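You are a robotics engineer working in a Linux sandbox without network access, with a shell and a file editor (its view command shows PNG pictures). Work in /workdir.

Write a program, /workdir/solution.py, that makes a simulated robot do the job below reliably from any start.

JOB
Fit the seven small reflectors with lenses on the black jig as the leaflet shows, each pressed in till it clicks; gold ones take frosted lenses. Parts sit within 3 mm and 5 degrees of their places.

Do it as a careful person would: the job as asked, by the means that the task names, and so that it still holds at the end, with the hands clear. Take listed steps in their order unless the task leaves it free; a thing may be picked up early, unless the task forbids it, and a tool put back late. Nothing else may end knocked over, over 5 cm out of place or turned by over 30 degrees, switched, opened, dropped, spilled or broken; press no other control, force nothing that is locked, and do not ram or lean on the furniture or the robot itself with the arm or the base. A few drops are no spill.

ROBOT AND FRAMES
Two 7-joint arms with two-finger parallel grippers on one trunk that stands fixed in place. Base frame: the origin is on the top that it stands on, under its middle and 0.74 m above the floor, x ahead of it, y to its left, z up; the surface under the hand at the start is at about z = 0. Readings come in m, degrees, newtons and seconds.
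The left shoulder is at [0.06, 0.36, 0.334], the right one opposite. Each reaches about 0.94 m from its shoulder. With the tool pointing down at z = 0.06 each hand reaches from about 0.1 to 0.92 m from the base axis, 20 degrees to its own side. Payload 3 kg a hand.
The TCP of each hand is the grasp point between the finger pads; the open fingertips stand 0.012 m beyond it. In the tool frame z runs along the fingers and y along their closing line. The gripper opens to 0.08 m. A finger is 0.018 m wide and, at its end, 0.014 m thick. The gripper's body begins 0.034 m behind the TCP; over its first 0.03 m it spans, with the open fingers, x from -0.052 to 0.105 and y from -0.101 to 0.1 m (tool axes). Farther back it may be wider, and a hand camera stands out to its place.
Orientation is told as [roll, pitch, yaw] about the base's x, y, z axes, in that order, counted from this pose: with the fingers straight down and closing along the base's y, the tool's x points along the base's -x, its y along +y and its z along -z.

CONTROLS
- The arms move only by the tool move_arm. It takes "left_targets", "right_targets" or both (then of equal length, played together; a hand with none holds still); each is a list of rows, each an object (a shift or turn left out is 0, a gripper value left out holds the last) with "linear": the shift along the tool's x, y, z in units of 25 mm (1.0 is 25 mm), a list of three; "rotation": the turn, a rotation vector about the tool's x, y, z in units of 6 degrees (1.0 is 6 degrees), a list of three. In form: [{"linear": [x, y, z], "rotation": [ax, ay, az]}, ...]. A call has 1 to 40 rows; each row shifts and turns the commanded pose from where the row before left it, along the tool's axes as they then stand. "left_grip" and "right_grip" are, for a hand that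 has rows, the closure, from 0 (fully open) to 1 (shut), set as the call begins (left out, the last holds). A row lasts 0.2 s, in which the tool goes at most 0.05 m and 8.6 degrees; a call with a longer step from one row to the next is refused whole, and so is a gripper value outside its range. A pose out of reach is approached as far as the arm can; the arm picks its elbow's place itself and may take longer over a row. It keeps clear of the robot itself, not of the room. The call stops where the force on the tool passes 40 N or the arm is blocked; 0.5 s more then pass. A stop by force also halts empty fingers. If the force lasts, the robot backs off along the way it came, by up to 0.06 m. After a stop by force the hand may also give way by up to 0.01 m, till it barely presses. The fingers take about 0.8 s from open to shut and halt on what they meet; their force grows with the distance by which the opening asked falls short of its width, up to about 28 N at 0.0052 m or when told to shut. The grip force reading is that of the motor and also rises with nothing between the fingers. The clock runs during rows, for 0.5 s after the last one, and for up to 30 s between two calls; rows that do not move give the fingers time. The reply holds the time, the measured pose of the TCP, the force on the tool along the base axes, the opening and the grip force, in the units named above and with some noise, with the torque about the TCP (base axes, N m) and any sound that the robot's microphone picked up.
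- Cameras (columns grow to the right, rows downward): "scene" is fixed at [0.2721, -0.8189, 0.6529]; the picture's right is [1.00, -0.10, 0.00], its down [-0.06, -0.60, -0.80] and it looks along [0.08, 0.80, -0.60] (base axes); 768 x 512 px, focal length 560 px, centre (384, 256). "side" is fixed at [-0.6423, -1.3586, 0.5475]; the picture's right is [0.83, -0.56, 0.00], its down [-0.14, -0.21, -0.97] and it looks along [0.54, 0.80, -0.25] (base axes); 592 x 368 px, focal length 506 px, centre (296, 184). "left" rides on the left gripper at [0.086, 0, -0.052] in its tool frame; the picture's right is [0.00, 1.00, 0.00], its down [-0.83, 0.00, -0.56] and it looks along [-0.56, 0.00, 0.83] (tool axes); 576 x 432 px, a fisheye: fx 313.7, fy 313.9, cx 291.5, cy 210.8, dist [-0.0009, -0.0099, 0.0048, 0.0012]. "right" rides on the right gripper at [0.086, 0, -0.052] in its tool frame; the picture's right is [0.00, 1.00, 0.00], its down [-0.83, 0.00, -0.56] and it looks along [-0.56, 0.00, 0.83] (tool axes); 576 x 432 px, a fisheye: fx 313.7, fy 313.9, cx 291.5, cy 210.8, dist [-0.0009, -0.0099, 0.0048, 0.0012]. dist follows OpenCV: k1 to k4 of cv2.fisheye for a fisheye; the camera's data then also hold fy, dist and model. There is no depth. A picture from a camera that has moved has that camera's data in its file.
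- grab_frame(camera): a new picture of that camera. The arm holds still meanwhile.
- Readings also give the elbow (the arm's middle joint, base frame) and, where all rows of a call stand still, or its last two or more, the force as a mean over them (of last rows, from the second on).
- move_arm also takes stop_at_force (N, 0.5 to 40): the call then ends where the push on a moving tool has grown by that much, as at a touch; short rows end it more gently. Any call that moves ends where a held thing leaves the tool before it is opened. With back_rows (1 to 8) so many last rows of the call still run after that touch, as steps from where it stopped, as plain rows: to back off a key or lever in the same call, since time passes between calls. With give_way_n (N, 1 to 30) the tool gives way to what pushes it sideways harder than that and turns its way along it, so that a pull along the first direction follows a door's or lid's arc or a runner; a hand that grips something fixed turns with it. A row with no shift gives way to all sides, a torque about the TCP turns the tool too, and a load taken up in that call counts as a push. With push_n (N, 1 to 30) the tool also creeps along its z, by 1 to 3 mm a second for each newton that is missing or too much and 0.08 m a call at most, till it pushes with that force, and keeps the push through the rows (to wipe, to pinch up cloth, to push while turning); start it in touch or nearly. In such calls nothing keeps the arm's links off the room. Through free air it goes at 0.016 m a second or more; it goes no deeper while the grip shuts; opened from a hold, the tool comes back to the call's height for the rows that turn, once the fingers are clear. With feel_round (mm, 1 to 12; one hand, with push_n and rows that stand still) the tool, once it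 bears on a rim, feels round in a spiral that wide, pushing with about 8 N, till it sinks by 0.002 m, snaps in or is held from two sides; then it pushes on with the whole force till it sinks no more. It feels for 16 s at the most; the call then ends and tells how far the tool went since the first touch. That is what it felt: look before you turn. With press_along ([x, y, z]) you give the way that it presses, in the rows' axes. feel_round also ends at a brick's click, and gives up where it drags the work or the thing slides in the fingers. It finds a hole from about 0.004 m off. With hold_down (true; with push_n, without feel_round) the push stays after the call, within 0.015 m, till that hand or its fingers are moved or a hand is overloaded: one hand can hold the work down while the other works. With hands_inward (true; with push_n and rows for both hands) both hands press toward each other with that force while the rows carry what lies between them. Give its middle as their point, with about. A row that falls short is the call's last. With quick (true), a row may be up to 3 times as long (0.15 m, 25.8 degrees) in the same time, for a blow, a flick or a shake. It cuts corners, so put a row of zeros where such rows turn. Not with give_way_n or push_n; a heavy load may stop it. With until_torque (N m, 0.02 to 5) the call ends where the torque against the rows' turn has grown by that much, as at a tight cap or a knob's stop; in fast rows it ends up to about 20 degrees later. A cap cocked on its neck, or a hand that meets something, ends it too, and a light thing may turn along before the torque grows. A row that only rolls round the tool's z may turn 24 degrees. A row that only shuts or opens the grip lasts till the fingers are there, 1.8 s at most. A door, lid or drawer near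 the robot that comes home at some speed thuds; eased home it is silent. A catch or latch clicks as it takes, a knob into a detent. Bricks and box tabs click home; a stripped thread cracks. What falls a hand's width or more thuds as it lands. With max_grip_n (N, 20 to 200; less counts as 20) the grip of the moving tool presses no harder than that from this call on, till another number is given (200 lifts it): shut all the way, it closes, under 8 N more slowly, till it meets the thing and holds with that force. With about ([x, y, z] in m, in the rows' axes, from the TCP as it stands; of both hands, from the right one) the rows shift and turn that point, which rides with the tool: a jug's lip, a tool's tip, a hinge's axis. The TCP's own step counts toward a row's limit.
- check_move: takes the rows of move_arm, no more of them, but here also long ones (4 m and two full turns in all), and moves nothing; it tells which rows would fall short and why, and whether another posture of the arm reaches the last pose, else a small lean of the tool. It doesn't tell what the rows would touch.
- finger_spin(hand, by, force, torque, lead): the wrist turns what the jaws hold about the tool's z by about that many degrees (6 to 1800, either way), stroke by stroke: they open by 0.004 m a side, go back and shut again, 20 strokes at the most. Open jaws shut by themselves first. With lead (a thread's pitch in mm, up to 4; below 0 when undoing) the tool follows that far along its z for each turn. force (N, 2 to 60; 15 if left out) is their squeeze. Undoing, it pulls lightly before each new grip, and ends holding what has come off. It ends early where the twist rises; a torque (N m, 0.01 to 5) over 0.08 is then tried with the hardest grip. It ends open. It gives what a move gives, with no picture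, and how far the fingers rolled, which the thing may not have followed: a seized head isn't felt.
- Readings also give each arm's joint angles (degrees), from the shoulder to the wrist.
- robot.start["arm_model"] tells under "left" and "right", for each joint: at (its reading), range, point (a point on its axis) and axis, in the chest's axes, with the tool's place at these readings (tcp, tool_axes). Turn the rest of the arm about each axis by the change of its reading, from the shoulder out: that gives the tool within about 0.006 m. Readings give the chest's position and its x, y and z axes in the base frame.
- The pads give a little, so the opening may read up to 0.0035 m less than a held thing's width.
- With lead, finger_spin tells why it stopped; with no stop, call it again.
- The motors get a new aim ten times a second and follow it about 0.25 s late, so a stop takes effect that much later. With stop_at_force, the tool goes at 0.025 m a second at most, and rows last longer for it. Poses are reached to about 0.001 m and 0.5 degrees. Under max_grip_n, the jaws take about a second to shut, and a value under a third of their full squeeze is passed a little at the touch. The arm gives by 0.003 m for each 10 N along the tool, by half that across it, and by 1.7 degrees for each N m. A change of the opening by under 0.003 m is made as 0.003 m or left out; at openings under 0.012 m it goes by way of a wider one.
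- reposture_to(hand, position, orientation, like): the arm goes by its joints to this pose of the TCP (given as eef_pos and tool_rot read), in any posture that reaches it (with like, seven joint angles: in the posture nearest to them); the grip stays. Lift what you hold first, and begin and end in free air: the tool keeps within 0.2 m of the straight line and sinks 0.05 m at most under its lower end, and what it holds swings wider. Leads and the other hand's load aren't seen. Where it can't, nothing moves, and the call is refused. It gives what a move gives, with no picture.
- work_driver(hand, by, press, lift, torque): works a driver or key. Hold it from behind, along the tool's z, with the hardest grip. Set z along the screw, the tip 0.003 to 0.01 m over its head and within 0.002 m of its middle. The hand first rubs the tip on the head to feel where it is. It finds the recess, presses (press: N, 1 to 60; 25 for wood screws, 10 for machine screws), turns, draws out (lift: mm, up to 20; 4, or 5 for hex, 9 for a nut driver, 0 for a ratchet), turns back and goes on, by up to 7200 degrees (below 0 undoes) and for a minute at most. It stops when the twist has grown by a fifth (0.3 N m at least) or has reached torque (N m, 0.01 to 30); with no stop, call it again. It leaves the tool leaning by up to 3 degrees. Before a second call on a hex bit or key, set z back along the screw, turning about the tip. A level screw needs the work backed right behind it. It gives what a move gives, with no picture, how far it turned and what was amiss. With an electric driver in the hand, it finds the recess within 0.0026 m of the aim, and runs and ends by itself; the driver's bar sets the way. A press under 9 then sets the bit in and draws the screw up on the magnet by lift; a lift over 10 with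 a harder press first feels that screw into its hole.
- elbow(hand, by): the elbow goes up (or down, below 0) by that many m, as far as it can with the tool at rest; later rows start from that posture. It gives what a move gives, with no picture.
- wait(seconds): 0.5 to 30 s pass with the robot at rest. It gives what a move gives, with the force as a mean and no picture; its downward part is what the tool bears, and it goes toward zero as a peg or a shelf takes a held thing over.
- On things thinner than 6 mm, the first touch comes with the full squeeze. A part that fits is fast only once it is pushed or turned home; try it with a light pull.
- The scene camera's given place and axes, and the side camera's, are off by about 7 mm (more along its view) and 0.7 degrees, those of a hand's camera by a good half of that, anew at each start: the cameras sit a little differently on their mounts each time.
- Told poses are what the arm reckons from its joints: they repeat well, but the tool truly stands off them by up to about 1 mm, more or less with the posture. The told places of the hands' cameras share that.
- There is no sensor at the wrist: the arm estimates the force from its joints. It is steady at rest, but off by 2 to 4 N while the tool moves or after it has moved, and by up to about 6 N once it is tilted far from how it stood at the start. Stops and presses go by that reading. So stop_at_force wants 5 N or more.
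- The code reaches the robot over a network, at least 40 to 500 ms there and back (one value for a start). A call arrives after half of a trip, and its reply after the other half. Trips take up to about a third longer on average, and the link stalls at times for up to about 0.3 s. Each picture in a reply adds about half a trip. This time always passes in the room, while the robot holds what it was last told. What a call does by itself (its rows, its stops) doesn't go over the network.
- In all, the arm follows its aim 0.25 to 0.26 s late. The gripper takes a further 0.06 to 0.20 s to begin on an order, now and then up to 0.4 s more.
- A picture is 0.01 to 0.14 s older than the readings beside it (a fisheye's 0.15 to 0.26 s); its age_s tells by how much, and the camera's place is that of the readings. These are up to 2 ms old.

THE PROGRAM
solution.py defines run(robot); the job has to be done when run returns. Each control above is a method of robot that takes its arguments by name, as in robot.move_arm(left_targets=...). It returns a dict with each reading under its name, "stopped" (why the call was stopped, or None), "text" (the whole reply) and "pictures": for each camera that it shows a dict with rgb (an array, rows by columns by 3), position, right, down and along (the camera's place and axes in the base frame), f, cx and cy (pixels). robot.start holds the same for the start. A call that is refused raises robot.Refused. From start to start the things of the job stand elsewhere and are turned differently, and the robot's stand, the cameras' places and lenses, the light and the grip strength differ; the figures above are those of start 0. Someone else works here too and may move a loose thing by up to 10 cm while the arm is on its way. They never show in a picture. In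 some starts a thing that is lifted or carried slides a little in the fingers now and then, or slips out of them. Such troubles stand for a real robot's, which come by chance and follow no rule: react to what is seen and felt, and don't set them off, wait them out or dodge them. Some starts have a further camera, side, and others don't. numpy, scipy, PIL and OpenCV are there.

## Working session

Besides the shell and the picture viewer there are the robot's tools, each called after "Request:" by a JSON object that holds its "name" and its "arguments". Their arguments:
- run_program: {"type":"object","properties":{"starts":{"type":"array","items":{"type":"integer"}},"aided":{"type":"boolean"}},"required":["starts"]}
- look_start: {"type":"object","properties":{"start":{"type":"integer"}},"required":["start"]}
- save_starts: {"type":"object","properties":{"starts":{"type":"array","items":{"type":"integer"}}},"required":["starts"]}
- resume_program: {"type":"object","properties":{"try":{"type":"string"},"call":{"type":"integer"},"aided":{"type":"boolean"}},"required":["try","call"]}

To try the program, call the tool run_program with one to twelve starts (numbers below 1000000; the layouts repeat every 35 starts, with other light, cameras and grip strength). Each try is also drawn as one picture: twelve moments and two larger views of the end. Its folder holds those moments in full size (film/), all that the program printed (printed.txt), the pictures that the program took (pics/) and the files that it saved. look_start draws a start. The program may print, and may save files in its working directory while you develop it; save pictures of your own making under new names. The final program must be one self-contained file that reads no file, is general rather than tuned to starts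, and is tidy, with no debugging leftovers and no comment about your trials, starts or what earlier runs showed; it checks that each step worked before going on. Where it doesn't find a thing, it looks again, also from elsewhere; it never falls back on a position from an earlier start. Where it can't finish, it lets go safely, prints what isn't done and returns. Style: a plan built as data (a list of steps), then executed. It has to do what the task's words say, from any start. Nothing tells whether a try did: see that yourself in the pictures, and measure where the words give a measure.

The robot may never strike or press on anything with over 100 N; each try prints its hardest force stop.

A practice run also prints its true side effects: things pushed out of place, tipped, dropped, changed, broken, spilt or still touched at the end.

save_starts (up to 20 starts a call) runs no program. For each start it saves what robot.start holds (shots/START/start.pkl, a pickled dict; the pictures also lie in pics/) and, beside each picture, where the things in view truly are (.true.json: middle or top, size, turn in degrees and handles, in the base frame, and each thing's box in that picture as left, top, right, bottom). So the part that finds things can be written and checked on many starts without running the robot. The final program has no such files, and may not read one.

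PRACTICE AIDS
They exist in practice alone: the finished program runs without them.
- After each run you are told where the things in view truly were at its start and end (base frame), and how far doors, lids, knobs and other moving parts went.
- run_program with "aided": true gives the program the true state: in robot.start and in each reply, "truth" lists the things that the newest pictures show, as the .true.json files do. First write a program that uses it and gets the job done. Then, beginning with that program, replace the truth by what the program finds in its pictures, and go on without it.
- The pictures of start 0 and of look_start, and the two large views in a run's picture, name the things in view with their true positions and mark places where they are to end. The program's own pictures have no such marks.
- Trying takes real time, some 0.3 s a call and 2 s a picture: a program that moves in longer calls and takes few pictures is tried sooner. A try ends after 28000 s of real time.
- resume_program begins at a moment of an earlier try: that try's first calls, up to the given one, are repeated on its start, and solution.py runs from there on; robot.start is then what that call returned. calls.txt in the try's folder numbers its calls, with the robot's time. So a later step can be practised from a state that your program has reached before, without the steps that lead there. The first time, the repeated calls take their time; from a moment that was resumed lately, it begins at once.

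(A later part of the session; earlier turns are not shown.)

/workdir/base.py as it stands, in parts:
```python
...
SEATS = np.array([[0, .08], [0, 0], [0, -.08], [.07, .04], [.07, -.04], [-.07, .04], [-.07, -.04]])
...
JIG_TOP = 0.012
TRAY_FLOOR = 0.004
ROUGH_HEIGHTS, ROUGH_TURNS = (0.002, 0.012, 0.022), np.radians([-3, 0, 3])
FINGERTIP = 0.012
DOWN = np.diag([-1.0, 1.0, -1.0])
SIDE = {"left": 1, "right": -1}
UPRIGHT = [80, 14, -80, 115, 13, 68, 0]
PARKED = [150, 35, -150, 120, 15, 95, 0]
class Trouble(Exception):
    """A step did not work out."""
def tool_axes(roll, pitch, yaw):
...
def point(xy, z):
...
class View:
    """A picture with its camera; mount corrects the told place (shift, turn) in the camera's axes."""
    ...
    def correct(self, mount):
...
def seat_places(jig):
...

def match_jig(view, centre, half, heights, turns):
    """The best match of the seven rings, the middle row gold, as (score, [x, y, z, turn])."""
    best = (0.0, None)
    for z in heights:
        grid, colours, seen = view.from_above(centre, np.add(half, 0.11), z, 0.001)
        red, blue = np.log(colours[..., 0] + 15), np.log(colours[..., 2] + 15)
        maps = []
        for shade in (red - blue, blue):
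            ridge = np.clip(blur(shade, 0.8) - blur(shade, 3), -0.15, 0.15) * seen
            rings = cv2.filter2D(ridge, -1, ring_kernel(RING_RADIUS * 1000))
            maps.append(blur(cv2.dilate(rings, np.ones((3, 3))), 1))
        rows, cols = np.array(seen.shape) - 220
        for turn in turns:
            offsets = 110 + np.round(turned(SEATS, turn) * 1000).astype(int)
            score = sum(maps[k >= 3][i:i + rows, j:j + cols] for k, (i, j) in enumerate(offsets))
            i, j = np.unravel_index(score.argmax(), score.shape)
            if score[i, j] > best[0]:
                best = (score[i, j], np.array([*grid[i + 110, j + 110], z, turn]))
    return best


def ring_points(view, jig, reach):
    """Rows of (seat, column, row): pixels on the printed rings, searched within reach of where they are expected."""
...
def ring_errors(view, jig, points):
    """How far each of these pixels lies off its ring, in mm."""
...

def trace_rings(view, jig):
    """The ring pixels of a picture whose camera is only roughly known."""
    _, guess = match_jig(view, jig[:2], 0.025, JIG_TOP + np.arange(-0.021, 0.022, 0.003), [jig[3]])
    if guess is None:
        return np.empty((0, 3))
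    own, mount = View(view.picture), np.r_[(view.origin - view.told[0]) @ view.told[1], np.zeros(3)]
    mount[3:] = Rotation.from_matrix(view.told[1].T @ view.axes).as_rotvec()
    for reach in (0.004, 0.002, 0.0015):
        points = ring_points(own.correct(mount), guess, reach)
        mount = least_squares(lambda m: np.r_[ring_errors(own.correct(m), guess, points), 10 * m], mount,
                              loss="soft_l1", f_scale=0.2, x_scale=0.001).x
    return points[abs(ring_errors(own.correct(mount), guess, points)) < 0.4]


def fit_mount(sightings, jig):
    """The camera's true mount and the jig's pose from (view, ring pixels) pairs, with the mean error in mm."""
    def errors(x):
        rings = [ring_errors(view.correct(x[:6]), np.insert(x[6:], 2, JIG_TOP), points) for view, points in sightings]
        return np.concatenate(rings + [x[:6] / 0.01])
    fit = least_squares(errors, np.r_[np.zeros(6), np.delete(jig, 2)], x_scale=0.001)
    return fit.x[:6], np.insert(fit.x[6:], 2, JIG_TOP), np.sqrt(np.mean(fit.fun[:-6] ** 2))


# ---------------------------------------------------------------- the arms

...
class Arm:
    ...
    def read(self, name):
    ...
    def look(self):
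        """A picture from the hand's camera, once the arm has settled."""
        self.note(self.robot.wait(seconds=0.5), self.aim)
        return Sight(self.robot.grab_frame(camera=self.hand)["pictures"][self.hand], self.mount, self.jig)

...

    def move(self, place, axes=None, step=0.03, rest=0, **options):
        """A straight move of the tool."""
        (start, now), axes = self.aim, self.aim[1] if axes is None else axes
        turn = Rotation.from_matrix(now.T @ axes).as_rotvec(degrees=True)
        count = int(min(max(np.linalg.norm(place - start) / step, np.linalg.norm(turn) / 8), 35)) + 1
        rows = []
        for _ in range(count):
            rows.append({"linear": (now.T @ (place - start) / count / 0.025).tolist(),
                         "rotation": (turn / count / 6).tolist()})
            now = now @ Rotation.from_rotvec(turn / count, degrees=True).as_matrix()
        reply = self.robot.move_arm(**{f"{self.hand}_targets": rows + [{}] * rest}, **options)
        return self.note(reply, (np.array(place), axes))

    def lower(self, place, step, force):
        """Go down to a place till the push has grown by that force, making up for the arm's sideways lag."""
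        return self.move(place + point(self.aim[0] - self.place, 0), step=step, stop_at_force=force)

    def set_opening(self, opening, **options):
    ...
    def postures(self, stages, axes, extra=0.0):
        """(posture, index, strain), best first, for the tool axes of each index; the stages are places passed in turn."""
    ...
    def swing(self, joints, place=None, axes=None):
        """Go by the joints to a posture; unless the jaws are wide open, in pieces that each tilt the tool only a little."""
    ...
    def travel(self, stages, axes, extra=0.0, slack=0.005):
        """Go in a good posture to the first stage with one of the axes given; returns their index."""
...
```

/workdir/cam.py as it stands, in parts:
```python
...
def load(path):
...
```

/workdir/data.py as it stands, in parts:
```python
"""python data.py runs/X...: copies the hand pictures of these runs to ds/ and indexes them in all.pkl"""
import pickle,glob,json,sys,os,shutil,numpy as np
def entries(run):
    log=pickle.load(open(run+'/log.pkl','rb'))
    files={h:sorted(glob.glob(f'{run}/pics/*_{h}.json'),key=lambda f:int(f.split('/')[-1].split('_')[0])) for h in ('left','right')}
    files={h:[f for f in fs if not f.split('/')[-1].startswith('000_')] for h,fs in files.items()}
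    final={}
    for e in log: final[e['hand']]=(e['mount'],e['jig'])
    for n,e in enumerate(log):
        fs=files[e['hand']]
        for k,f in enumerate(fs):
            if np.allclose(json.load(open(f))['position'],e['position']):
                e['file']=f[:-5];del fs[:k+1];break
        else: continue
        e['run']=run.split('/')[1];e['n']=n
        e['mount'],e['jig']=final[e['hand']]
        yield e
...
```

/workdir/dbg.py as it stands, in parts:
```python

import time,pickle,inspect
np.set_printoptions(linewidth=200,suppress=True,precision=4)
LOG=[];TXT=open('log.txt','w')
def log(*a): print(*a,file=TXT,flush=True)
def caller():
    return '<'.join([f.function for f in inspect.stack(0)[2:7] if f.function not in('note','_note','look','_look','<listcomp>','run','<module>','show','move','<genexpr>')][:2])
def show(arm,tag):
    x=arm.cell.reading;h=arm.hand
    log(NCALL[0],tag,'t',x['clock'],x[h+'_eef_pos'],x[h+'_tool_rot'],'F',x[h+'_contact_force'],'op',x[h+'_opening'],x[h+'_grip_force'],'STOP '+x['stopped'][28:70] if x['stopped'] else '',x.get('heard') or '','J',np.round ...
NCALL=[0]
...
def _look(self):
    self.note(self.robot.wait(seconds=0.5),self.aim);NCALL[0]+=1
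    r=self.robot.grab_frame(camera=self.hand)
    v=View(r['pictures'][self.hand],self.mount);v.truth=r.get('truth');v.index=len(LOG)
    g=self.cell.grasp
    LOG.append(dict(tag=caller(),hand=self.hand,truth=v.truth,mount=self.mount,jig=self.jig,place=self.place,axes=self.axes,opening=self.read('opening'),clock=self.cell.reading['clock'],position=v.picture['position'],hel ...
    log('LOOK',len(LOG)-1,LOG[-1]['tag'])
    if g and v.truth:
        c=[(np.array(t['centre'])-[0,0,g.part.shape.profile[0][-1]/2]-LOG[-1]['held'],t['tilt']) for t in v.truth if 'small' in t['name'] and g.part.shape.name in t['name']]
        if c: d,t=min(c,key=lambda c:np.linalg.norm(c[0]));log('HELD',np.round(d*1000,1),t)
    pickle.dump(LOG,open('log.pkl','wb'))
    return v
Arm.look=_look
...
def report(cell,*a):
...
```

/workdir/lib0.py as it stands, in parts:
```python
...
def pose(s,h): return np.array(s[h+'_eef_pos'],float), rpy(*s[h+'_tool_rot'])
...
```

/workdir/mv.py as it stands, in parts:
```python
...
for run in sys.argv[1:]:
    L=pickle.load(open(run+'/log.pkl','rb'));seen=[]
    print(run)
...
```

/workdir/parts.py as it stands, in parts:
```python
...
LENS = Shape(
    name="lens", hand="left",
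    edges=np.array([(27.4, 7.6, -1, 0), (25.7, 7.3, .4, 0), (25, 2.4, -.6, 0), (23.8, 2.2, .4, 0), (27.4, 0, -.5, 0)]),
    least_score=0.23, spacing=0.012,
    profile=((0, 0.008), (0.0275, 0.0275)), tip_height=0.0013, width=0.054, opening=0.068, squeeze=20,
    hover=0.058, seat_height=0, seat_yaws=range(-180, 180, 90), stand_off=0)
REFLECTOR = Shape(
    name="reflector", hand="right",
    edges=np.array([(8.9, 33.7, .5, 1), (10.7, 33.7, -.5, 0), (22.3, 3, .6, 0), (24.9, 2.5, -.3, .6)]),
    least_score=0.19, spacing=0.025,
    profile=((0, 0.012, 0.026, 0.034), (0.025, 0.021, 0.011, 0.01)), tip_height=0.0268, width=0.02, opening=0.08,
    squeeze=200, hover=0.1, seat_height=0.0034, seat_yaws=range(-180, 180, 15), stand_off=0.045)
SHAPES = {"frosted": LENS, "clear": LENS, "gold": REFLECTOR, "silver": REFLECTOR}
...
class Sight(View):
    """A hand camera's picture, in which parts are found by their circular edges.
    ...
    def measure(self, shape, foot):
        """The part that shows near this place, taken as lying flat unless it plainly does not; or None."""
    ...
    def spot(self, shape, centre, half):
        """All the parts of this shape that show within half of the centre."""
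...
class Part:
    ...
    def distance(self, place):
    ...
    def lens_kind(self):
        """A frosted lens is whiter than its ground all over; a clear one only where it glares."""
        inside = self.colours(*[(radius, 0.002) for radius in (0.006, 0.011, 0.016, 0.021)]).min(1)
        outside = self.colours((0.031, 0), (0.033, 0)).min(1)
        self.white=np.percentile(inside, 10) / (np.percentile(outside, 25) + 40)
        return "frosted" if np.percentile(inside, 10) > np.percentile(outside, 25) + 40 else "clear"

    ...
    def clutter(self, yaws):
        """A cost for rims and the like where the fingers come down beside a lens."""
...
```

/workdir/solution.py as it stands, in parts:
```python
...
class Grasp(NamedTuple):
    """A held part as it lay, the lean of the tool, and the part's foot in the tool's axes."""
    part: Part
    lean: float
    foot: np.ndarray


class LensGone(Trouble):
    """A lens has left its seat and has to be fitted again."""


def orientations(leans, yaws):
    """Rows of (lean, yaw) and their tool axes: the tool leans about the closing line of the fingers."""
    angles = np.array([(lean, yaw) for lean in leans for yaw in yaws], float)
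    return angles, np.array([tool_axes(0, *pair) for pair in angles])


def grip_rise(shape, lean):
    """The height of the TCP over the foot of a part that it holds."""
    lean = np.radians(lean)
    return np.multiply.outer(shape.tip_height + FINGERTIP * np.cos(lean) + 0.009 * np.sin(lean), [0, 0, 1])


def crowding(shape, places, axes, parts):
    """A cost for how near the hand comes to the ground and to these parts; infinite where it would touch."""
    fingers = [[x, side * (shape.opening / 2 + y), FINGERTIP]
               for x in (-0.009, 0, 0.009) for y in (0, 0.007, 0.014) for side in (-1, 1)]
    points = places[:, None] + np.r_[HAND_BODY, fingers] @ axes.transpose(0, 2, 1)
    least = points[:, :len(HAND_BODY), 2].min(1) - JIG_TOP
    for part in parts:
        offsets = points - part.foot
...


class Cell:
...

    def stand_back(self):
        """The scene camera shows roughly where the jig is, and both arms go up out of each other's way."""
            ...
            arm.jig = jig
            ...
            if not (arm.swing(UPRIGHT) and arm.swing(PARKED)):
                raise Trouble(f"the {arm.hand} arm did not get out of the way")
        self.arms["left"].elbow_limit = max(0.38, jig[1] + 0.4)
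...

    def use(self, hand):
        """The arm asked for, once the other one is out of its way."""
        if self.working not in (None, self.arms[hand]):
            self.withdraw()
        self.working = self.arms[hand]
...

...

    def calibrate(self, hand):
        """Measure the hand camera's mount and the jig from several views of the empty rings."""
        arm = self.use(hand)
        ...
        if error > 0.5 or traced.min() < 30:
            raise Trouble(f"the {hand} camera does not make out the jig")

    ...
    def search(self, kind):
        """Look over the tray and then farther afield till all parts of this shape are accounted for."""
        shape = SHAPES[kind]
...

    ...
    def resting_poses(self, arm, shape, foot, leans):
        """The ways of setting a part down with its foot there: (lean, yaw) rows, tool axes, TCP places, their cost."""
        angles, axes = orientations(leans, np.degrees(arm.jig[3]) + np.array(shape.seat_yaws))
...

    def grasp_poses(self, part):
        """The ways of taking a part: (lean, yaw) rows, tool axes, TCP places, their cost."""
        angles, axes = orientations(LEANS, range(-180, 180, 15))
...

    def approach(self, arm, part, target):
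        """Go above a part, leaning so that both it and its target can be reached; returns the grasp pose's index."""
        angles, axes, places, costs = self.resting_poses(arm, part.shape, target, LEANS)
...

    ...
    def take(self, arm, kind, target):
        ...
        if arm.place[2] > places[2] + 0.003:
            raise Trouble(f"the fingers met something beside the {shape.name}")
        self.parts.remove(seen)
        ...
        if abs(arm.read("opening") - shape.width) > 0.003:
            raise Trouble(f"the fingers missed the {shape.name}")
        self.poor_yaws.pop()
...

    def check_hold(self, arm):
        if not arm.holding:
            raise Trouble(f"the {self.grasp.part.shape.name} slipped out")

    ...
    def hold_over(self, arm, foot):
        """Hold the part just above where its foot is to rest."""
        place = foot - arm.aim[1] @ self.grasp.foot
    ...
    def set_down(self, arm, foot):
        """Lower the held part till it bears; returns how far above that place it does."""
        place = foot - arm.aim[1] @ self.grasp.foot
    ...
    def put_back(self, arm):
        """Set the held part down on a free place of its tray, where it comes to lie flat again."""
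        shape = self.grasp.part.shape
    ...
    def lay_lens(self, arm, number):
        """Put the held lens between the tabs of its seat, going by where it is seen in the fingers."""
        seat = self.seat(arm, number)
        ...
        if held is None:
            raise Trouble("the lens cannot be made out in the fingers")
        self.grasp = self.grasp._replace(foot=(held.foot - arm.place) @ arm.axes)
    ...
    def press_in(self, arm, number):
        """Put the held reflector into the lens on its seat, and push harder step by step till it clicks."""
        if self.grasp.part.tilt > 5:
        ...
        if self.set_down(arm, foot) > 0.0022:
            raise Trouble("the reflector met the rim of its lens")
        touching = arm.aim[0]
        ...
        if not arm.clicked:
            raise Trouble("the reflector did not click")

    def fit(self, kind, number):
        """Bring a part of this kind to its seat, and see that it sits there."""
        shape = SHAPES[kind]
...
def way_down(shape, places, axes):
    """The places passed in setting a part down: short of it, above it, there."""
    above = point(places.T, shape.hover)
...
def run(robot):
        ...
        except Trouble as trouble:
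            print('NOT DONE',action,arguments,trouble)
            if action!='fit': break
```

```bash
cd /workdir && sed -i 's/return "frosted" if np.percentile(inside, 10) > np.percentile(outside, 25) + 40 else "clear"/return "frosted" if np.percentile(inside, 10) > 1.1 * np.percentile(outside, 25) + 44 else "clear"/' parts.py && cat > job.py <<'EOF'


# ---------------------------------------------------------------- the job

LEANS = (0, 10, 20, 30, 35, 40, 45)
HAND_BODY = np.array([[x, y, z] for y in np.linspace(-0.1, 0.1, 21)
                      for x, z in [(-0.052, -0.048)] + [(x, -0.034) for x in (-0.052, -0.04, -0.03, -0.015, 0)]])
# Where a hand stands to look for parts: ahead of the robot, to its own side of the jig, height (m).
STATIONS = ((0.41, 0.3, 0.24), (0.35, 0.27, 0.22), (0.47, 0.27, 0.22), (0.42, 0.12, 0.2), (0.42, 0.0, 0.18),
            (0.42, 0.4, 0.22), (0.48, 0.05, 0.16), (0.36, 0.1, 0.16), (0.42, -0.12, 0.2))
ATTEMPTS = 6


class Grasp(NamedTuple):
    """A held part as it lay, the lean of the tool, and the part's foot in the tool's axes."""
    part: Part
    lean: float
    foot: np.ndarray


class LensGone(Trouble):
    """A lens has left its seat and has to be fitted again."""


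def orientations(leans, yaws):
    """Rows of (lean, yaw) and their tool axes: the tool leans about the closing line of the fingers."""
    angles = np.array([(lean, yaw) for lean in leans for yaw in yaws], float)
    return angles, np.array([tool_axes(0, *pair) for pair in angles])


def grip_rise(shape, lean):
    """The height of the TCP over the foot of a part that it holds."""
    lean = np.radians(lean)
    return np.multiply.outer(shape.tip_height + FINGERTIP * np.cos(lean) + 0.009 * np.sin(lean), [0, 0, 1])


def crowding(shape, places, axes, parts):
    """A cost for how near the hand comes to the ground and to these parts; infinite where it would touch."""
    fingers = [[x, side * (shape.opening / 2 + y), FINGERTIP]
               for x in (-0.009, 0, 0.009) for y in (0, 0.007, 0.014) for side in (-1, 1)]
    points = places[:, None] + np.r_[HAND_BODY, fingers] @ axes.transpose(0, 2, 1)
    least = points[:, :len(HAND_BODY), 2].min(1) - JIG_TOP
    for part in parts:
        offsets = points - part.foot
        aside = np.linalg.norm(offsets[..., :2], axis=-1) - np.interp(offsets[..., 2], *part.shape.profile)
        least = np.minimum(least, np.maximum(aside, offsets[..., 2] - part.shape.height).min(1))
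    return np.where(least > 0.002, 4 * np.maximum(0, 1 - least / 0.008), np.inf)


class Cell:
    """The robot, what it knows of the parts, and the steps of the job."""

    def __init__(self, robot):
        self.robot, self.reading = robot, robot.start
        self.arms = {hand: Arm(self, hand) for hand in SIDE}
        self.working = None
        self.parts = []
        self.vacated = []
        self.grasp = None
        self.poor_yaws = []

    # Getting ready

    def glimpse_jig(self, picture):
        """Find the jig roughly in a picture of the scene camera."""
        jig = match_jig(View(picture), (0.34, 0.06), (0.1, 0.2))
        for arm in self.arms.values():
            arm.jig = jig
            arm.elbow_limit = max(0.38, jig[1] + 0.4) if arm.hand == "left" else 0.6

    def stand_back(self):
        """Both arms go up out of each other's way."""
        self.glimpse_jig(self.robot.start["pictures"]["scene"])
        for arm in self.arms.values():
            arm.move(point(arm.place, 0.36))
            arm.move(np.array([0.58, 0.34 * arm.side, 0.38]), tool_axes(0, 0, 0))
            if not (arm.swing(UPRIGHT) and arm.swing(PARKED)):
                raise Trouble(f"the {arm.hand} arm did not get out of the way")

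    def use(self, hand):
        """The arm asked for, once the other one is out of its way."""
        if self.working not in (None, self.arms[hand]):
            self.withdraw()
        self.working = self.arms[hand]
        return self.working

    def withdraw(self):
        arm = self.working
        arm.travel([point(arm.jig, 0.15) + [0.05, 0, 0]], orientations([10, 20], [-30, 0, 30])[1], slack=0.01)
        arm.travel([np.array([0.42, 0.32 * arm.side, 0.52])], orientations([0, 15], range(-60, 61, 30))[1], slack=0.02)
        self.working = None

    def look_from(self, arm, place, lean, yaw=0):
        arm.travel([place], orientations([lean], [yaw - 10, yaw, yaw + 10])[1], slack=0.01)
        return arm.look()

    def calibrate(self, hand):
        """Measure the hand camera's mount and the jig from several views of the empty rings."""
        for aside in (0.25, 0.12, 0):
            arm = self.use(hand)
            wide = self.look_from(arm, np.array([0.42, arm.jig[1] + aside * arm.side, 0.3]), 25)
            jig = match_jig(wide, arm.jig[:2], (0.08, 0.13))
            jig[2] = JIG_TOP
            views = [self.look_from(arm, point(jig, 0) + offset, lean, yaw) for offset, lean, yaw in (
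                ((0.03, 0, 0.13), 20, 0), ((0, 0, 0.12), 0, -75), ((0, 0, 0.12), 0, 75), ((0.02, 0, 0.06), 0, 0))]
            arm.move(point(arm.place, 0.12))
            mount, jig, _ = fit_mount(views, jig, np.zeros(6))
            mount, jig, sound = fit_mount(views + [wide], jig, mount)
            log('CAL',hand,mount,jig,sound)
            if sound:
                arm.mount, arm.jig = mount, jig
                return
            self.withdraw()
            self.glimpse_jig(self.robot.grab_frame(camera="scene")["pictures"]["scene"])
        raise Trouble(f"the {hand} camera does not make out the jig")

    # Finding parts

    def seat(self, arm, number):
        return point(seat_places(arm.jig)[number], JIG_TOP)

    def seated(self, shape, number):
        return next((part for part in self.parts if part.shape is shape and part.seat == number), None)

    def wanted(self, kind, target):
        """The loose parts of this kind, and any of its shape that lie in the way at the target; the nearest first."""
        parts = [part for part in self.parts if part.shape is SHAPES[kind] and part.seat is None]
        parts = [part for part in parts if part.kind == kind or part.distance(target) < 0.055]
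        return sorted(parts, key=lambda part: part.distance(target))

    def remember(self, found):
        for part in found:
            same = [other for other in self.parts
                    if other.shape is part.shape and other.distance(part.foot) < part.shape.spacing]
            if all(other.seat is None for other in same):
                self.parts = [other for other in self.parts if other not in same] + [part]

    def search(self, arm, kind):
        """Look over the tray and then farther afield till all parts of this shape are accounted for."""
        shape = SHAPES[kind]
        self.parts = [part for part in self.parts if part.shape is not shape or part.seat is not None]
        for x, aside, z in STATIONS:
            y = arm.jig[1] + aside * arm.side
            with suppress(Trouble):
                self.remember(self.look_from(arm, np.array([x, y, z]), 30).spot(shape, np.array([x - 0.06, y]), 0.22))
            kinds = [part.kind for part in self.parts if part.shape is shape]
            if all(kinds.count(name) >= len(seats) for name, seats in PLACES.items() if SHAPES[name] is shape):
                break

    def go_to_part(self, arm, kind, target):
        """Go above the next part to take and see it from there; returns it and the index of the grasp pose."""
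        for _ in range(ATTEMPTS):
            if not self.wanted(kind, target):
                self.search(arm, kind)
            if not self.wanted(kind, target):
                break
            part = self.wanted(kind, target)[0]
            self.parts.remove(part)
            index = self.approach(arm, part, target)
            self.remember(arm.look().spot(part.shape, part.foot, 0.12))
            for seen in self.wanted(kind, target):
                if seen.distance(part.foot) < 0.01 and np.isfinite(self.grasp_poses(seen)[3][index]):
                    return seen, index
            log('AGAIN',kind,part.foot)
        raise Trouble(f"no {kind} {SHAPES[kind].name} is to be found")

    # Choosing poses

    def hover(self, shape):
        """The height of the TCP on its way: as low as clears what stands on the jig and the tray."""
        return max([shape.hover] + [part.shape.hover for part in self.parts])

    def way_down(self, shape, places, axes):
        """The places passed in setting a part down: short of it, above it, there."""
        above = point(places.T, self.hover(shape))
        return [above + shape.stand_off * np.cross(axes[:, :, 1], [0, 0, 1]), above, places]

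    def resting_poses(self, arm, shape, foot, leans):
        """The ways of setting a part down with its foot there: (lean, yaw) rows, tool axes, TCP places, their cost."""
        angles, axes = orientations(leans, np.degrees(arm.jig[3]) + np.array(shape.seat_yaws))
        places = foot + grip_rise(shape, angles[:, 0])
        others = [part for part in self.parts if part.distance(foot) > 0.03]
        return angles, axes, places, crowding(shape, places, axes, others)

    def grasp_poses(self, part):
        """The ways of taking a part: (lean, yaw) rows, tool axes, TCP places, their cost."""
        angles, axes = orientations(LEANS, range(-180, 180, 15))
        places = part.foot + grip_rise(part.shape, angles[:, 0])
        others = [other for other in self.parts if other.distance(part.foot) > 0.01]
        costs = crowding(part.shape, places, axes, others) + part.clutter(angles[:, 1])
        costs += sum(8 * np.cos(np.radians(angles[:, 1] - yaw)) ** 8 for yaw in self.poor_yaws)
        return angles, axes, places, costs

    def approach(self, arm, part, target):
        """Go above a part, leaning so that both it and its target can be reached; returns the grasp pose's index."""
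        angles, axes, places, costs = self.resting_poses(arm, part.shape, target, LEANS)
        options = arm.postures(self.way_down(part.shape, places, axes), axes, costs)
        target_costs = {angles[index, 0]: strain for _, index, strain in options[::-1]}
        angles, axes, places, costs = self.grasp_poses(part)
        costs += [lean / 25 + target_costs.get(lean, np.inf) for lean in angles[:, 0]]
        above = places + axes[:, :, 2] * (self.hover(part.shape) - places[:, 2:]) / axes[:, 2:, 2]
        return arm.travel([above, places], axes, costs)

    # Handling parts

    def take(self, arm, part, index):
        shape, above = part.shape, arm.aim[0]
        (lean, yaw), axes, place, _ = (rows[index] for rows in self.grasp_poses(part))
        self.poor_yaws.append(yaw)
        arm.set_opening(shape.opening)
        arm.move(place - axes[:, 2] * 0.02, step=0.01)
        arm.lower(place, 0.003, 8)
        if arm.place[2] > place[2] + 0.003:
            raise Trouble(f"the fingers met something beside the {shape.name}")
        arm.set_opening(0, max_grip_n=shape.squeeze)
        if abs(arm.read("opening") - shape.width) > 0.003:
            raise Trouble(f"the fingers missed the {shape.name}")
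        self.poor_yaws.pop()
        self.parts.remove(part)
        self.vacated.append(part)
        self.grasp = Grasp(part, lean, (part.foot - arm.place) @ axes * [1, 0, 1])
        arm.move(arm.aim[0] + [0, 0, 0.008], step=0.01)
        arm.move(above, step=0.015)
        self.check_hold(arm)

    def check_hold(self, arm):
        if not arm.holding:
            raise Trouble(f"the {self.grasp.part.shape.name} slipped out")

    def carry(self, arm, foot):
        """Bring the held part up to a place, a little short of it where it would hide the place from the camera."""
        shape = self.grasp.part.shape
        _, axes, places, costs = self.resting_poses(arm, shape, foot, [self.grasp.lean])
        arm.travel(self.way_down(shape, places, axes), axes, costs)
        self.check_hold(arm)

    def hold_over(self, arm, foot):
        """Hold the part just above where its foot is to rest."""
        place = foot - arm.aim[1] @ self.grasp.foot
        for stage in (point(place, arm.aim[0][2]), place + [0, 0, 0.014]):
            arm.move(stage, step=0.01)
            self.check_hold(arm)

    def set_down(self, arm, foot):
        """Lower the held part till it bears; returns how far above that place it does."""
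        place = foot - arm.aim[1] @ self.grasp.foot
        arm.lower(place - [0, 0, 0.006], 0.002, 7)
        return arm.place[2] - place[2]

    def let_go(self, arm, shape):
        self.grasp = None
        if arm.read("opening") < shape.opening - 0.003:
            arm.set_opening(shape.opening)
        arm.move(point(arm.place, max(arm.place[2], self.hover(shape))), step=0.015)
        if arm.read("opening") < 0.079:
            arm.set_opening(0.08)

    def put_back(self, arm):
        """Set the held part down on a free place of its tray, where it comes to lie flat again."""
        shape = self.grasp.part.shape
        arm.move(point(arm.place, self.hover(shape)), step=0.01)
        places = [part.foot for part in self.vacated if part.shape is shape and part.foot[2] < 0.007 and part.tilt < 4]
        foot = max(places[::-1], key=lambda foot: min([0.07] + [part.distance(foot) for part in self.parts]))
        self.carry(arm, foot)
        self.hold_over(arm, foot)
        self.set_down(arm, foot)

    def lay_lens(self, arm, number):
        """Put the held lens between the tabs of its seat, going by where it is seen in the fingers."""
        seat = self.seat(arm, number)
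        self.carry(arm, seat)
        self.hold_over(arm, seat)
        held = arm.look().fit(LENS, arm.place + arm.axes @ self.grasp.foot, ground=JIG_TOP)
        log('INHAND',held.foot-(arm.place + arm.axes @ self.grasp.foot),held.tilt,held.score)
        if not held.real:
            raise Trouble("the lens cannot be made out in the fingers")
        self.grasp = self.grasp._replace(foot=(held.foot - arm.place) @ arm.axes)
        self.hold_over(arm, seat)
        self.set_down(arm, seat)
        self.let_go(arm, LENS)
        lens = arm.look().measure(LENS, seat)
        if lens is None or lens.kind != held.kind != self.vacated[-1].kind or lens.distance(seat) > 0.0025 or lens.tilt > 4:
            raise Trouble("the lens does not sit in its seat")
        return lens

    def press_in(self, arm, number):
        """Put the held reflector into the lens on its seat, and push harder step by step till it clicks."""
        if self.grasp.part.tilt > 4 or self.grasp.part.foot[2] > 0.007:
            raise Trouble("the reflector may hang askew in the fingers")
        seat = self.seat(arm, number)
        self.carry(arm, seat + [0, 0, REFLECTOR.seat_height])
        lens = arm.look().measure(LENS, seat)
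        if lens is None or lens.distance(seat) > 0.0035:
            raise LensGone("the lens is no longer in its seat")
        foot = point(lens.foot, JIG_TOP + REFLECTOR.seat_height)
        self.hold_over(arm, foot)
        early = self.set_down(arm, foot)
        log('EARLY',round(early*1000,1))
        if early > 0.0022:
            raise Trouble("the reflector met the rim of its lens")
        touching = arm.aim[0]
        for _ in range(12):
            if arm.clicked or arm.read("contact_force")[2] > 33 or arm.push(0.0015)["stopped"]:
                break
        arm.move(point(touching, arm.place[2] + 0.001))
        if not arm.clicked:
            raise Trouble("the reflector did not click")
        self.let_go(arm, REFLECTOR)
        reflector = arm.look().fit(REFLECTOR, foot - [0, 0, 0.001])
        log('PRESSED',reflector.foot-seat,reflector.score,reflector.real)
        return reflector

    def fit(self, kind, number):
        """Bring a part of this kind to its seat, and see that it sits there."""
        shape = SHAPES[kind]
        arm = self.use(shape.hand)
        arm.clicked, self.poor_yaws = False, []
        seat = self.seat(arm, number) + [0, 0, shape.seat_height]
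        for attempts_left in reversed(range(ATTEMPTS)):
            try:
                part, index = self.go_to_part(arm, kind, seat)
                self.take(arm, part, index)
                if part.kind != kind:
                    raise Trouble(f"a {part.kind} {shape.name} lay in the way")
                part = self.lay_lens(arm, number) if shape is LENS else self.press_in(arm, number)
                part.seat = number
                self.parts.append(part)
                return
            except Trouble as trouble:
                report(self, kind, number, trouble)
                if self.grasp and arm.holding:
                    with suppress(Trouble):
                        self.put_back(arm)
                self.let_go(arm, shape)
                if not attempts_left or isinstance(trouble, LensGone):
                    raise
                self.search(arm, kind)


PLACES = {"frosted": (2, 1, 0), "clear": (4, 6, 3, 5), "gold": (0, 1, 2), "silver": (5, 3, 6, 4)}
PLAN = [("stand_back",), ("calibrate", "right"), ("calibrate", "left")]
PLAN += [("fit", kind, number) for kind, seats in PLACES.items() for number in seats]
PLAN += [("withdraw",)]


def run(robot):
    cell = Cell(robot)
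    for action, *arguments in PLAN:
        try:
            getattr(cell, action)(*arguments)
        except Trouble as trouble:
            print('NOT DONE',action,arguments,trouble)
            if action!='fit': break
EOF
python - <<'EOF'
s=open('/workdir/base.py').read()
s="from contextlib import suppress\n"+s
s=s.replace("ROUGH_HEIGHTS, ROUGH_TURNS = (0.002, 0.012, 0.022), np.radians([-3, 0, 3])\n","")
s=s.replace('''def match_jig(view, centre, half, heights, turns):
    """The best match of the seven rings, the middle row gold, as (score, [x, y, z, turn])."""
    best = (0.0, None)''','''def match_jig(view, centre, half, heights=(0.002, 0.012, 0.022), turns=(-0.05, 0, 0.05)):
    """The pose [x, y, z, turn] near the centre that best matches the seven rings, the middle row gold."""
    best = (-np.inf, None)''').replace("    return best\n","    return best[1]\n")
s=s.replace('''    _, guess = match_jig(view, jig[:2], 0.025, JIG_TOP + np.arange(-0.021, 0.022, 0.003), [jig[3]])
    if guess is None:
        return np.empty((0, 3))
    own, mount = View(view.picture), np.r_[(view.origin - view.told[0]) @ view.told[1], np.zeros(3)]
    mount[3:] = Rotation.from_matrix(view.told[1].T @ view.axes).as_rotvec()
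    for reach in (0.004, 0.002, 0.0015):
        points = ring_points(own.correct(mount), guess, reach)
        mount = least_squares(lambda m: np.r_[ring_errors(own.correct(m), guess, points), 10 * m], mount,
                              loss="soft_l1", f_scale=0.2, x_scale=0.001).x
    return points[abs(ring_errors(own.correct(mount), guess, points)) < 0.4]
''','''    guess = match_jig(view.correct(mount), jig[:2], 0.025, JIG_TOP + np.arange(-0.021, 0.022, 0.003), [jig[3]])
    for reach in (0.004, 0.002, 0.0015):
        points = ring_points(view.correct(mount), guess, reach)
        mount = least_squares(lambda m: np.r_[ring_errors(view.correct(m), guess, points), 10 * m], mount,
                              loss="soft_l1", f_scale=0.2, x_scale=0.001).x
    return points[abs(ring_errors(view.correct(mount), guess, points)) < 0.4]
''').replace("def trace_rings(view, jig):","def trace_rings(view, jig, mount):").replace("a picture whose camera is only roughly known","a picture whose camera's mount is only roughly known")
a=s.index("def fit_mount");b=s.index("# ---------------------------------------------------------------- the arms")
s=s[:a]+'''def fit_mount(views, jig, mount):
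    """Better values for the camera's mount and the jig's pose, and whether all seven rings bear them out."""
    def errors(x):
        rings = [ring_errors(view.correct(x[:6]), np.insert(x[6:], 2, JIG_TOP), points) for view, points in zip(views, traces)]
        return np.concatenate(rings + [x[:6] / 0.01])
    traces = [trace_rings(view, jig, mount) for view in views]
    fit = least_squares(errors, np.r_[mount, np.delete(jig, 2)], x_scale=0.001)
    traced = np.bincount(np.concatenate(traces)[:, 0].astype(int), minlength=len(SEATS))
    return fit.x[:6], np.insert(fit.x[6:], 2, JIG_TOP), traced.min() > 30 and np.mean(fit.fun ** 2) < 0.5 ** 2


'''+s[b:]
s=s.replace('''    def move(self, place, axes=None, step=0.03, rest=0, **options):
        """A straight move of the tool."""''','''    def glide(self, place, axes=None, step=0.03, rest=0, **options):
        """A straight move of the tool, which may be stopped on the way."""''')
s=s.replace('''    def lower(self''','''    def move(self, place, axes=None, step=0.03):
        """A straight move through free air."""
        if stopped := self.glide(place, axes, step)["stopped"]:
            raise Trouble(stopped)

    def push(self, depth):
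        return self.glide(self.aim[0] - [0, 0, depth], rest=1)

    def lower(self''').replace("return self.move(place + point(self.aim[0] - self.place, 0), step=step, stop_at_force=force)","return self.glide(place + point(self.aim[0] - self.place, 0), step=step, stop_at_force=force)")
open('/workdir/base.py','w').write(s)
s=open('/workdir/dbg.py').read()
s=s.replace("v=View(r['pictures'][self.hand],self.mount)","v=Sight(r['pictures'][self.hand],self.mount,self.jig)").replace("'move','<genexpr>'","'move','glide','<genexpr>','_swing','_run_code'")
s=s.replace("    pickle.dump(LOG,open('log.pkl','wb'))\n","    pickle.dump(LOG[-1],PK);PK.flush()\n").replace("LOG=[];","LOG=[];PK=open('log.pkl','wb');")
s=s.replace("return '<'.join([f.function for f in inspect.stack(0)[2:7] if f.function not in","f=sys._getframe(2);names=[]\n    while f and len(names)<7: names.append(f.f_code.co_name);f=f.f_back\n    return '<'.join([n for n in names if n not in").replace("import time,pickle,inspect","import time,pickle,sys")
open('/workdir/dbg.py','w').write(s)
s=open('/workdir/data.py').read()
s=s.replace("    log=pickle.load(open(run+'/log.pkl','rb'))\n","    log=readlog(run)\n").replace("def entries","""def readlog(run):
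    f=open(run+'/log.pkl','rb');L=[]
    while True:
        try: x=pickle.load(f)
        except EOFError: return L
        L+=x if isinstance(x,list) else [x]
def entries""")
open('/workdir/data.py','w').write(s)
s=open('/workdir/mv.py').read().replace("L=pickle.load(open(run+'/log.pkl','rb'))","L=data.readlog(run)").replace("import pickle,","import data,pickle,");open('/workdir/mv.py','w').write(s)
EOF
cat dbg.py | sed -n 1,14p; cat base.py parts.py dbg.py job.py > solution.py; python -c "import solution"; rm -f log.txt log.pkl
```

```text
import time,pickle,sys
np.set_printoptions(linewidth=200,suppress=True,precision=4)
LOG=[];PK=open('log.pkl','wb');TXT=open('log.txt','w')
def log(*a): print(*a,file=TXT,flush=True)
def caller():
    f=sys._getframe(2);names=[]
    while f and len(names)<7: names.append(f.f_code.co_name);f=f.f_back
    return '<'.join([n for n in names if n not in('note','_note','look','_look','<listcomp>','run','<module>','show','move','glide','<genexpr>','_swing','_run_code')][:2])
def show(arm,tag):
    x=arm.cell.reading;h=arm.hand
    log(NCALL[0],tag,'t',x['clock'],x[h+'_eef_pos'],x[h+'_tool_rot'],'F',x[h+'_contact_force'],'op',x[h+'_opening'],x[h+'_grip_force'],'STOP '+x['stopped'][28:70] if x['stopped'] else '',x.get('heard') or '','J',np.round(x[h+'_joint angles']).astype(int))
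NCALL=[0]
_n=Arm.note
```

Request:
{"name": "run_program", "arguments": {"starts": [44,46], "aided": true}}

```text
start 44: the program ran to its end; ended at 714 s after 449 calls; force stops 2, the hardest at 40 N; side effects: none; picture: runs/024_start44/film.png
truly, at the start (base frame, m): small clear lens middle [0.277, 0.385, 0.008], turned -78.0 degrees; small clear lens middle [0.33, 0.326, 0.008], turned -78.0 degrees; small frosted lens middle [0.356, 0.402, 0.008], turned -78.0 degrees; small frosted lens middle [0.41, 0.342, 0.008], turned -78.0 degrees; small frosted lens middle [0.384, 0.268, 0.008], turned -78.0 degrees; small clear lens middle [0.249, 0.311, 0.008], turned -78.0 degrees; small clear lens middle [0.304, 0.25, 0.008], turned -78.0 degrees; small silver reflector middle [0.368, -0.219, 0.021], turned -83.0 degrees; small silver reflector middle [0.255, -0.302, 0.021], turned -83.0 degrees; small gold reflector middle [0.287, -0.23, 0.021], turned -83.0 degrees; small gold reflector middle [0.337, -0.292, 0.021], turned -83.0 degrees; small gold reflector middle [0.302, -0.364, 0.021], turned -83.0 degrees; small silver reflector middle [0.418, -0.281, 0.021], turned -83.0 degrees; small silver reflector middle [0.384, -0.353, 0.021], turned -83.0 degrees; lens fitting leaflet middle [0.616, 0.061, 0.133], turned -89.0 degrees; dark green tray middle [0.331, 0.326, 0.006], turned -78.0 degrees
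truly, at the end (base frame, m): small clear lens middle [0.284, 0.069, 0.016], turned 146.0 degrees; small clear lens middle [0.425, 0.07, 0.016], turned -63.0 degrees; small frosted lens middle [0.355, 0.11, 0.016], turned -63.0 degrees; small frosted lens middle [0.355, 0.031, 0.016], turned 128.0 degrees; small frosted lens middle [0.355, -0.051, 0.016], turned -148.0 degrees; small clear lens middle [0.285, -0.01, 0.016], turned -95.0 degrees; small clear lens middle [0.425, -0.009, 0.016], turned -92.0 degrees; small silver reflector middle [0.284, 0.069, 0.031], turned -114.0 degrees; small silver reflector middle [0.285, -0.01, 0.031], turned 95.0 degrees; small gold reflector middle [0.355, 0.11, 0.031], turned -159.0 degrees; small gold reflector middle [0.355, 0.031, 0.031], turned -153.0 degrees; small gold reflector middle [0.355, -0.051, 0.031], turned -93.0 degrees; small silver reflector middle [0.425, 0.07, 0.031], turned -68.0 degrees; small silver reflector middle [0.425, -0.009, 0.031], turned 9.0 degrees
TROUBLE 251 gold 1 the reflector met the rim of its lens
TROUBLE 279 gold 1 the reflector met the rim of its lens

start 46: the program ran to its end; ended at 657 s after 421 calls; force stops 0; side effects: none; picture: runs/024_start46/film.png
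truly, at the start (base frame, m): small clear lens middle [0.254, 0.547, 0.008], turned -65.0 degrees; small clear lens middle [0.319, 0.503, 0.008], turned -65.0 degrees; small frosted lens middle [0.327, 0.583, 0.008], turned -65.0 degrees; small frosted lens middle [0.394, 0.538, 0.008], turned -65.0 degrees; small frosted lens middle [0.386, 0.46, 0.008], turned -65.0 degrees; small clear lens middle [0.245, 0.469, 0.008], turned -65.0 degrees; small clear lens middle [0.312, 0.423, 0.008], turned -65.0 degrees; small silver reflector middle [0.295, -0.057, 0.021], turned -70.0 degrees; small silver reflector middle [0.204, -0.163, 0.021], turned -70.0 degrees; small gold reflector middle [0.219, -0.085, 0.021], turned -70.0 degrees; small gold reflector middle [0.281, -0.135, 0.021], turned -70.0 degrees; small gold reflector middle [0.263, -0.212, 0.021], turned -70.0 degrees; small silver reflector middle [0.358, -0.106, 0.021], turned -70.0 degrees; small silver reflector middle [0.341, -0.184, 0.021], turned -70.0 degrees; lens fitting leaflet middle [0.619, 0.209, 0.133], turned -90.0 degrees; dark green tray middle [0.32, 0.503, 0.006], turned -65.0 degrees
truly, at the end (base frame, m): small clear lens middle [0.285, 0.22, 0.016], turned 116.0 degrees; small clear lens middle [0.424, 0.22, 0.016], turned -64.0 degrees; small frosted lens middle [0.355, 0.26, 0.016], turned -64.0 degrees; small frosted lens middle [0.355, 0.18, 0.016], turned -64.0 degrees; small frosted lens middle [0.354, 0.1, 0.016], turned -153.0 degrees; small clear lens middle [0.284, 0.14, 0.016], turned -95.0 degrees; small clear lens middle [0.425, 0.14, 0.016], turned -138.0 degrees; small silver reflector middle [0.285, 0.22, 0.031], turned -100.0 degrees; small silver reflector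 middle [0.284, 0.14, 0.031], turned -161.0 degrees; small gold reflector middle [0.355, 0.26, 0.031], turned -175.0 degrees; small gold reflector middle [0.355, 0.18, 0.031], turned -145.0 degrees; small gold reflector middle [0.354, 0.1, 0.031], turned -130.0 degrees; small silver reflector middle [0.424, 0.22, 0.031], turned -56.0 degrees; small silver reflector middle [0.425, 0.14, 0.031], turned -99.0 degrees
```

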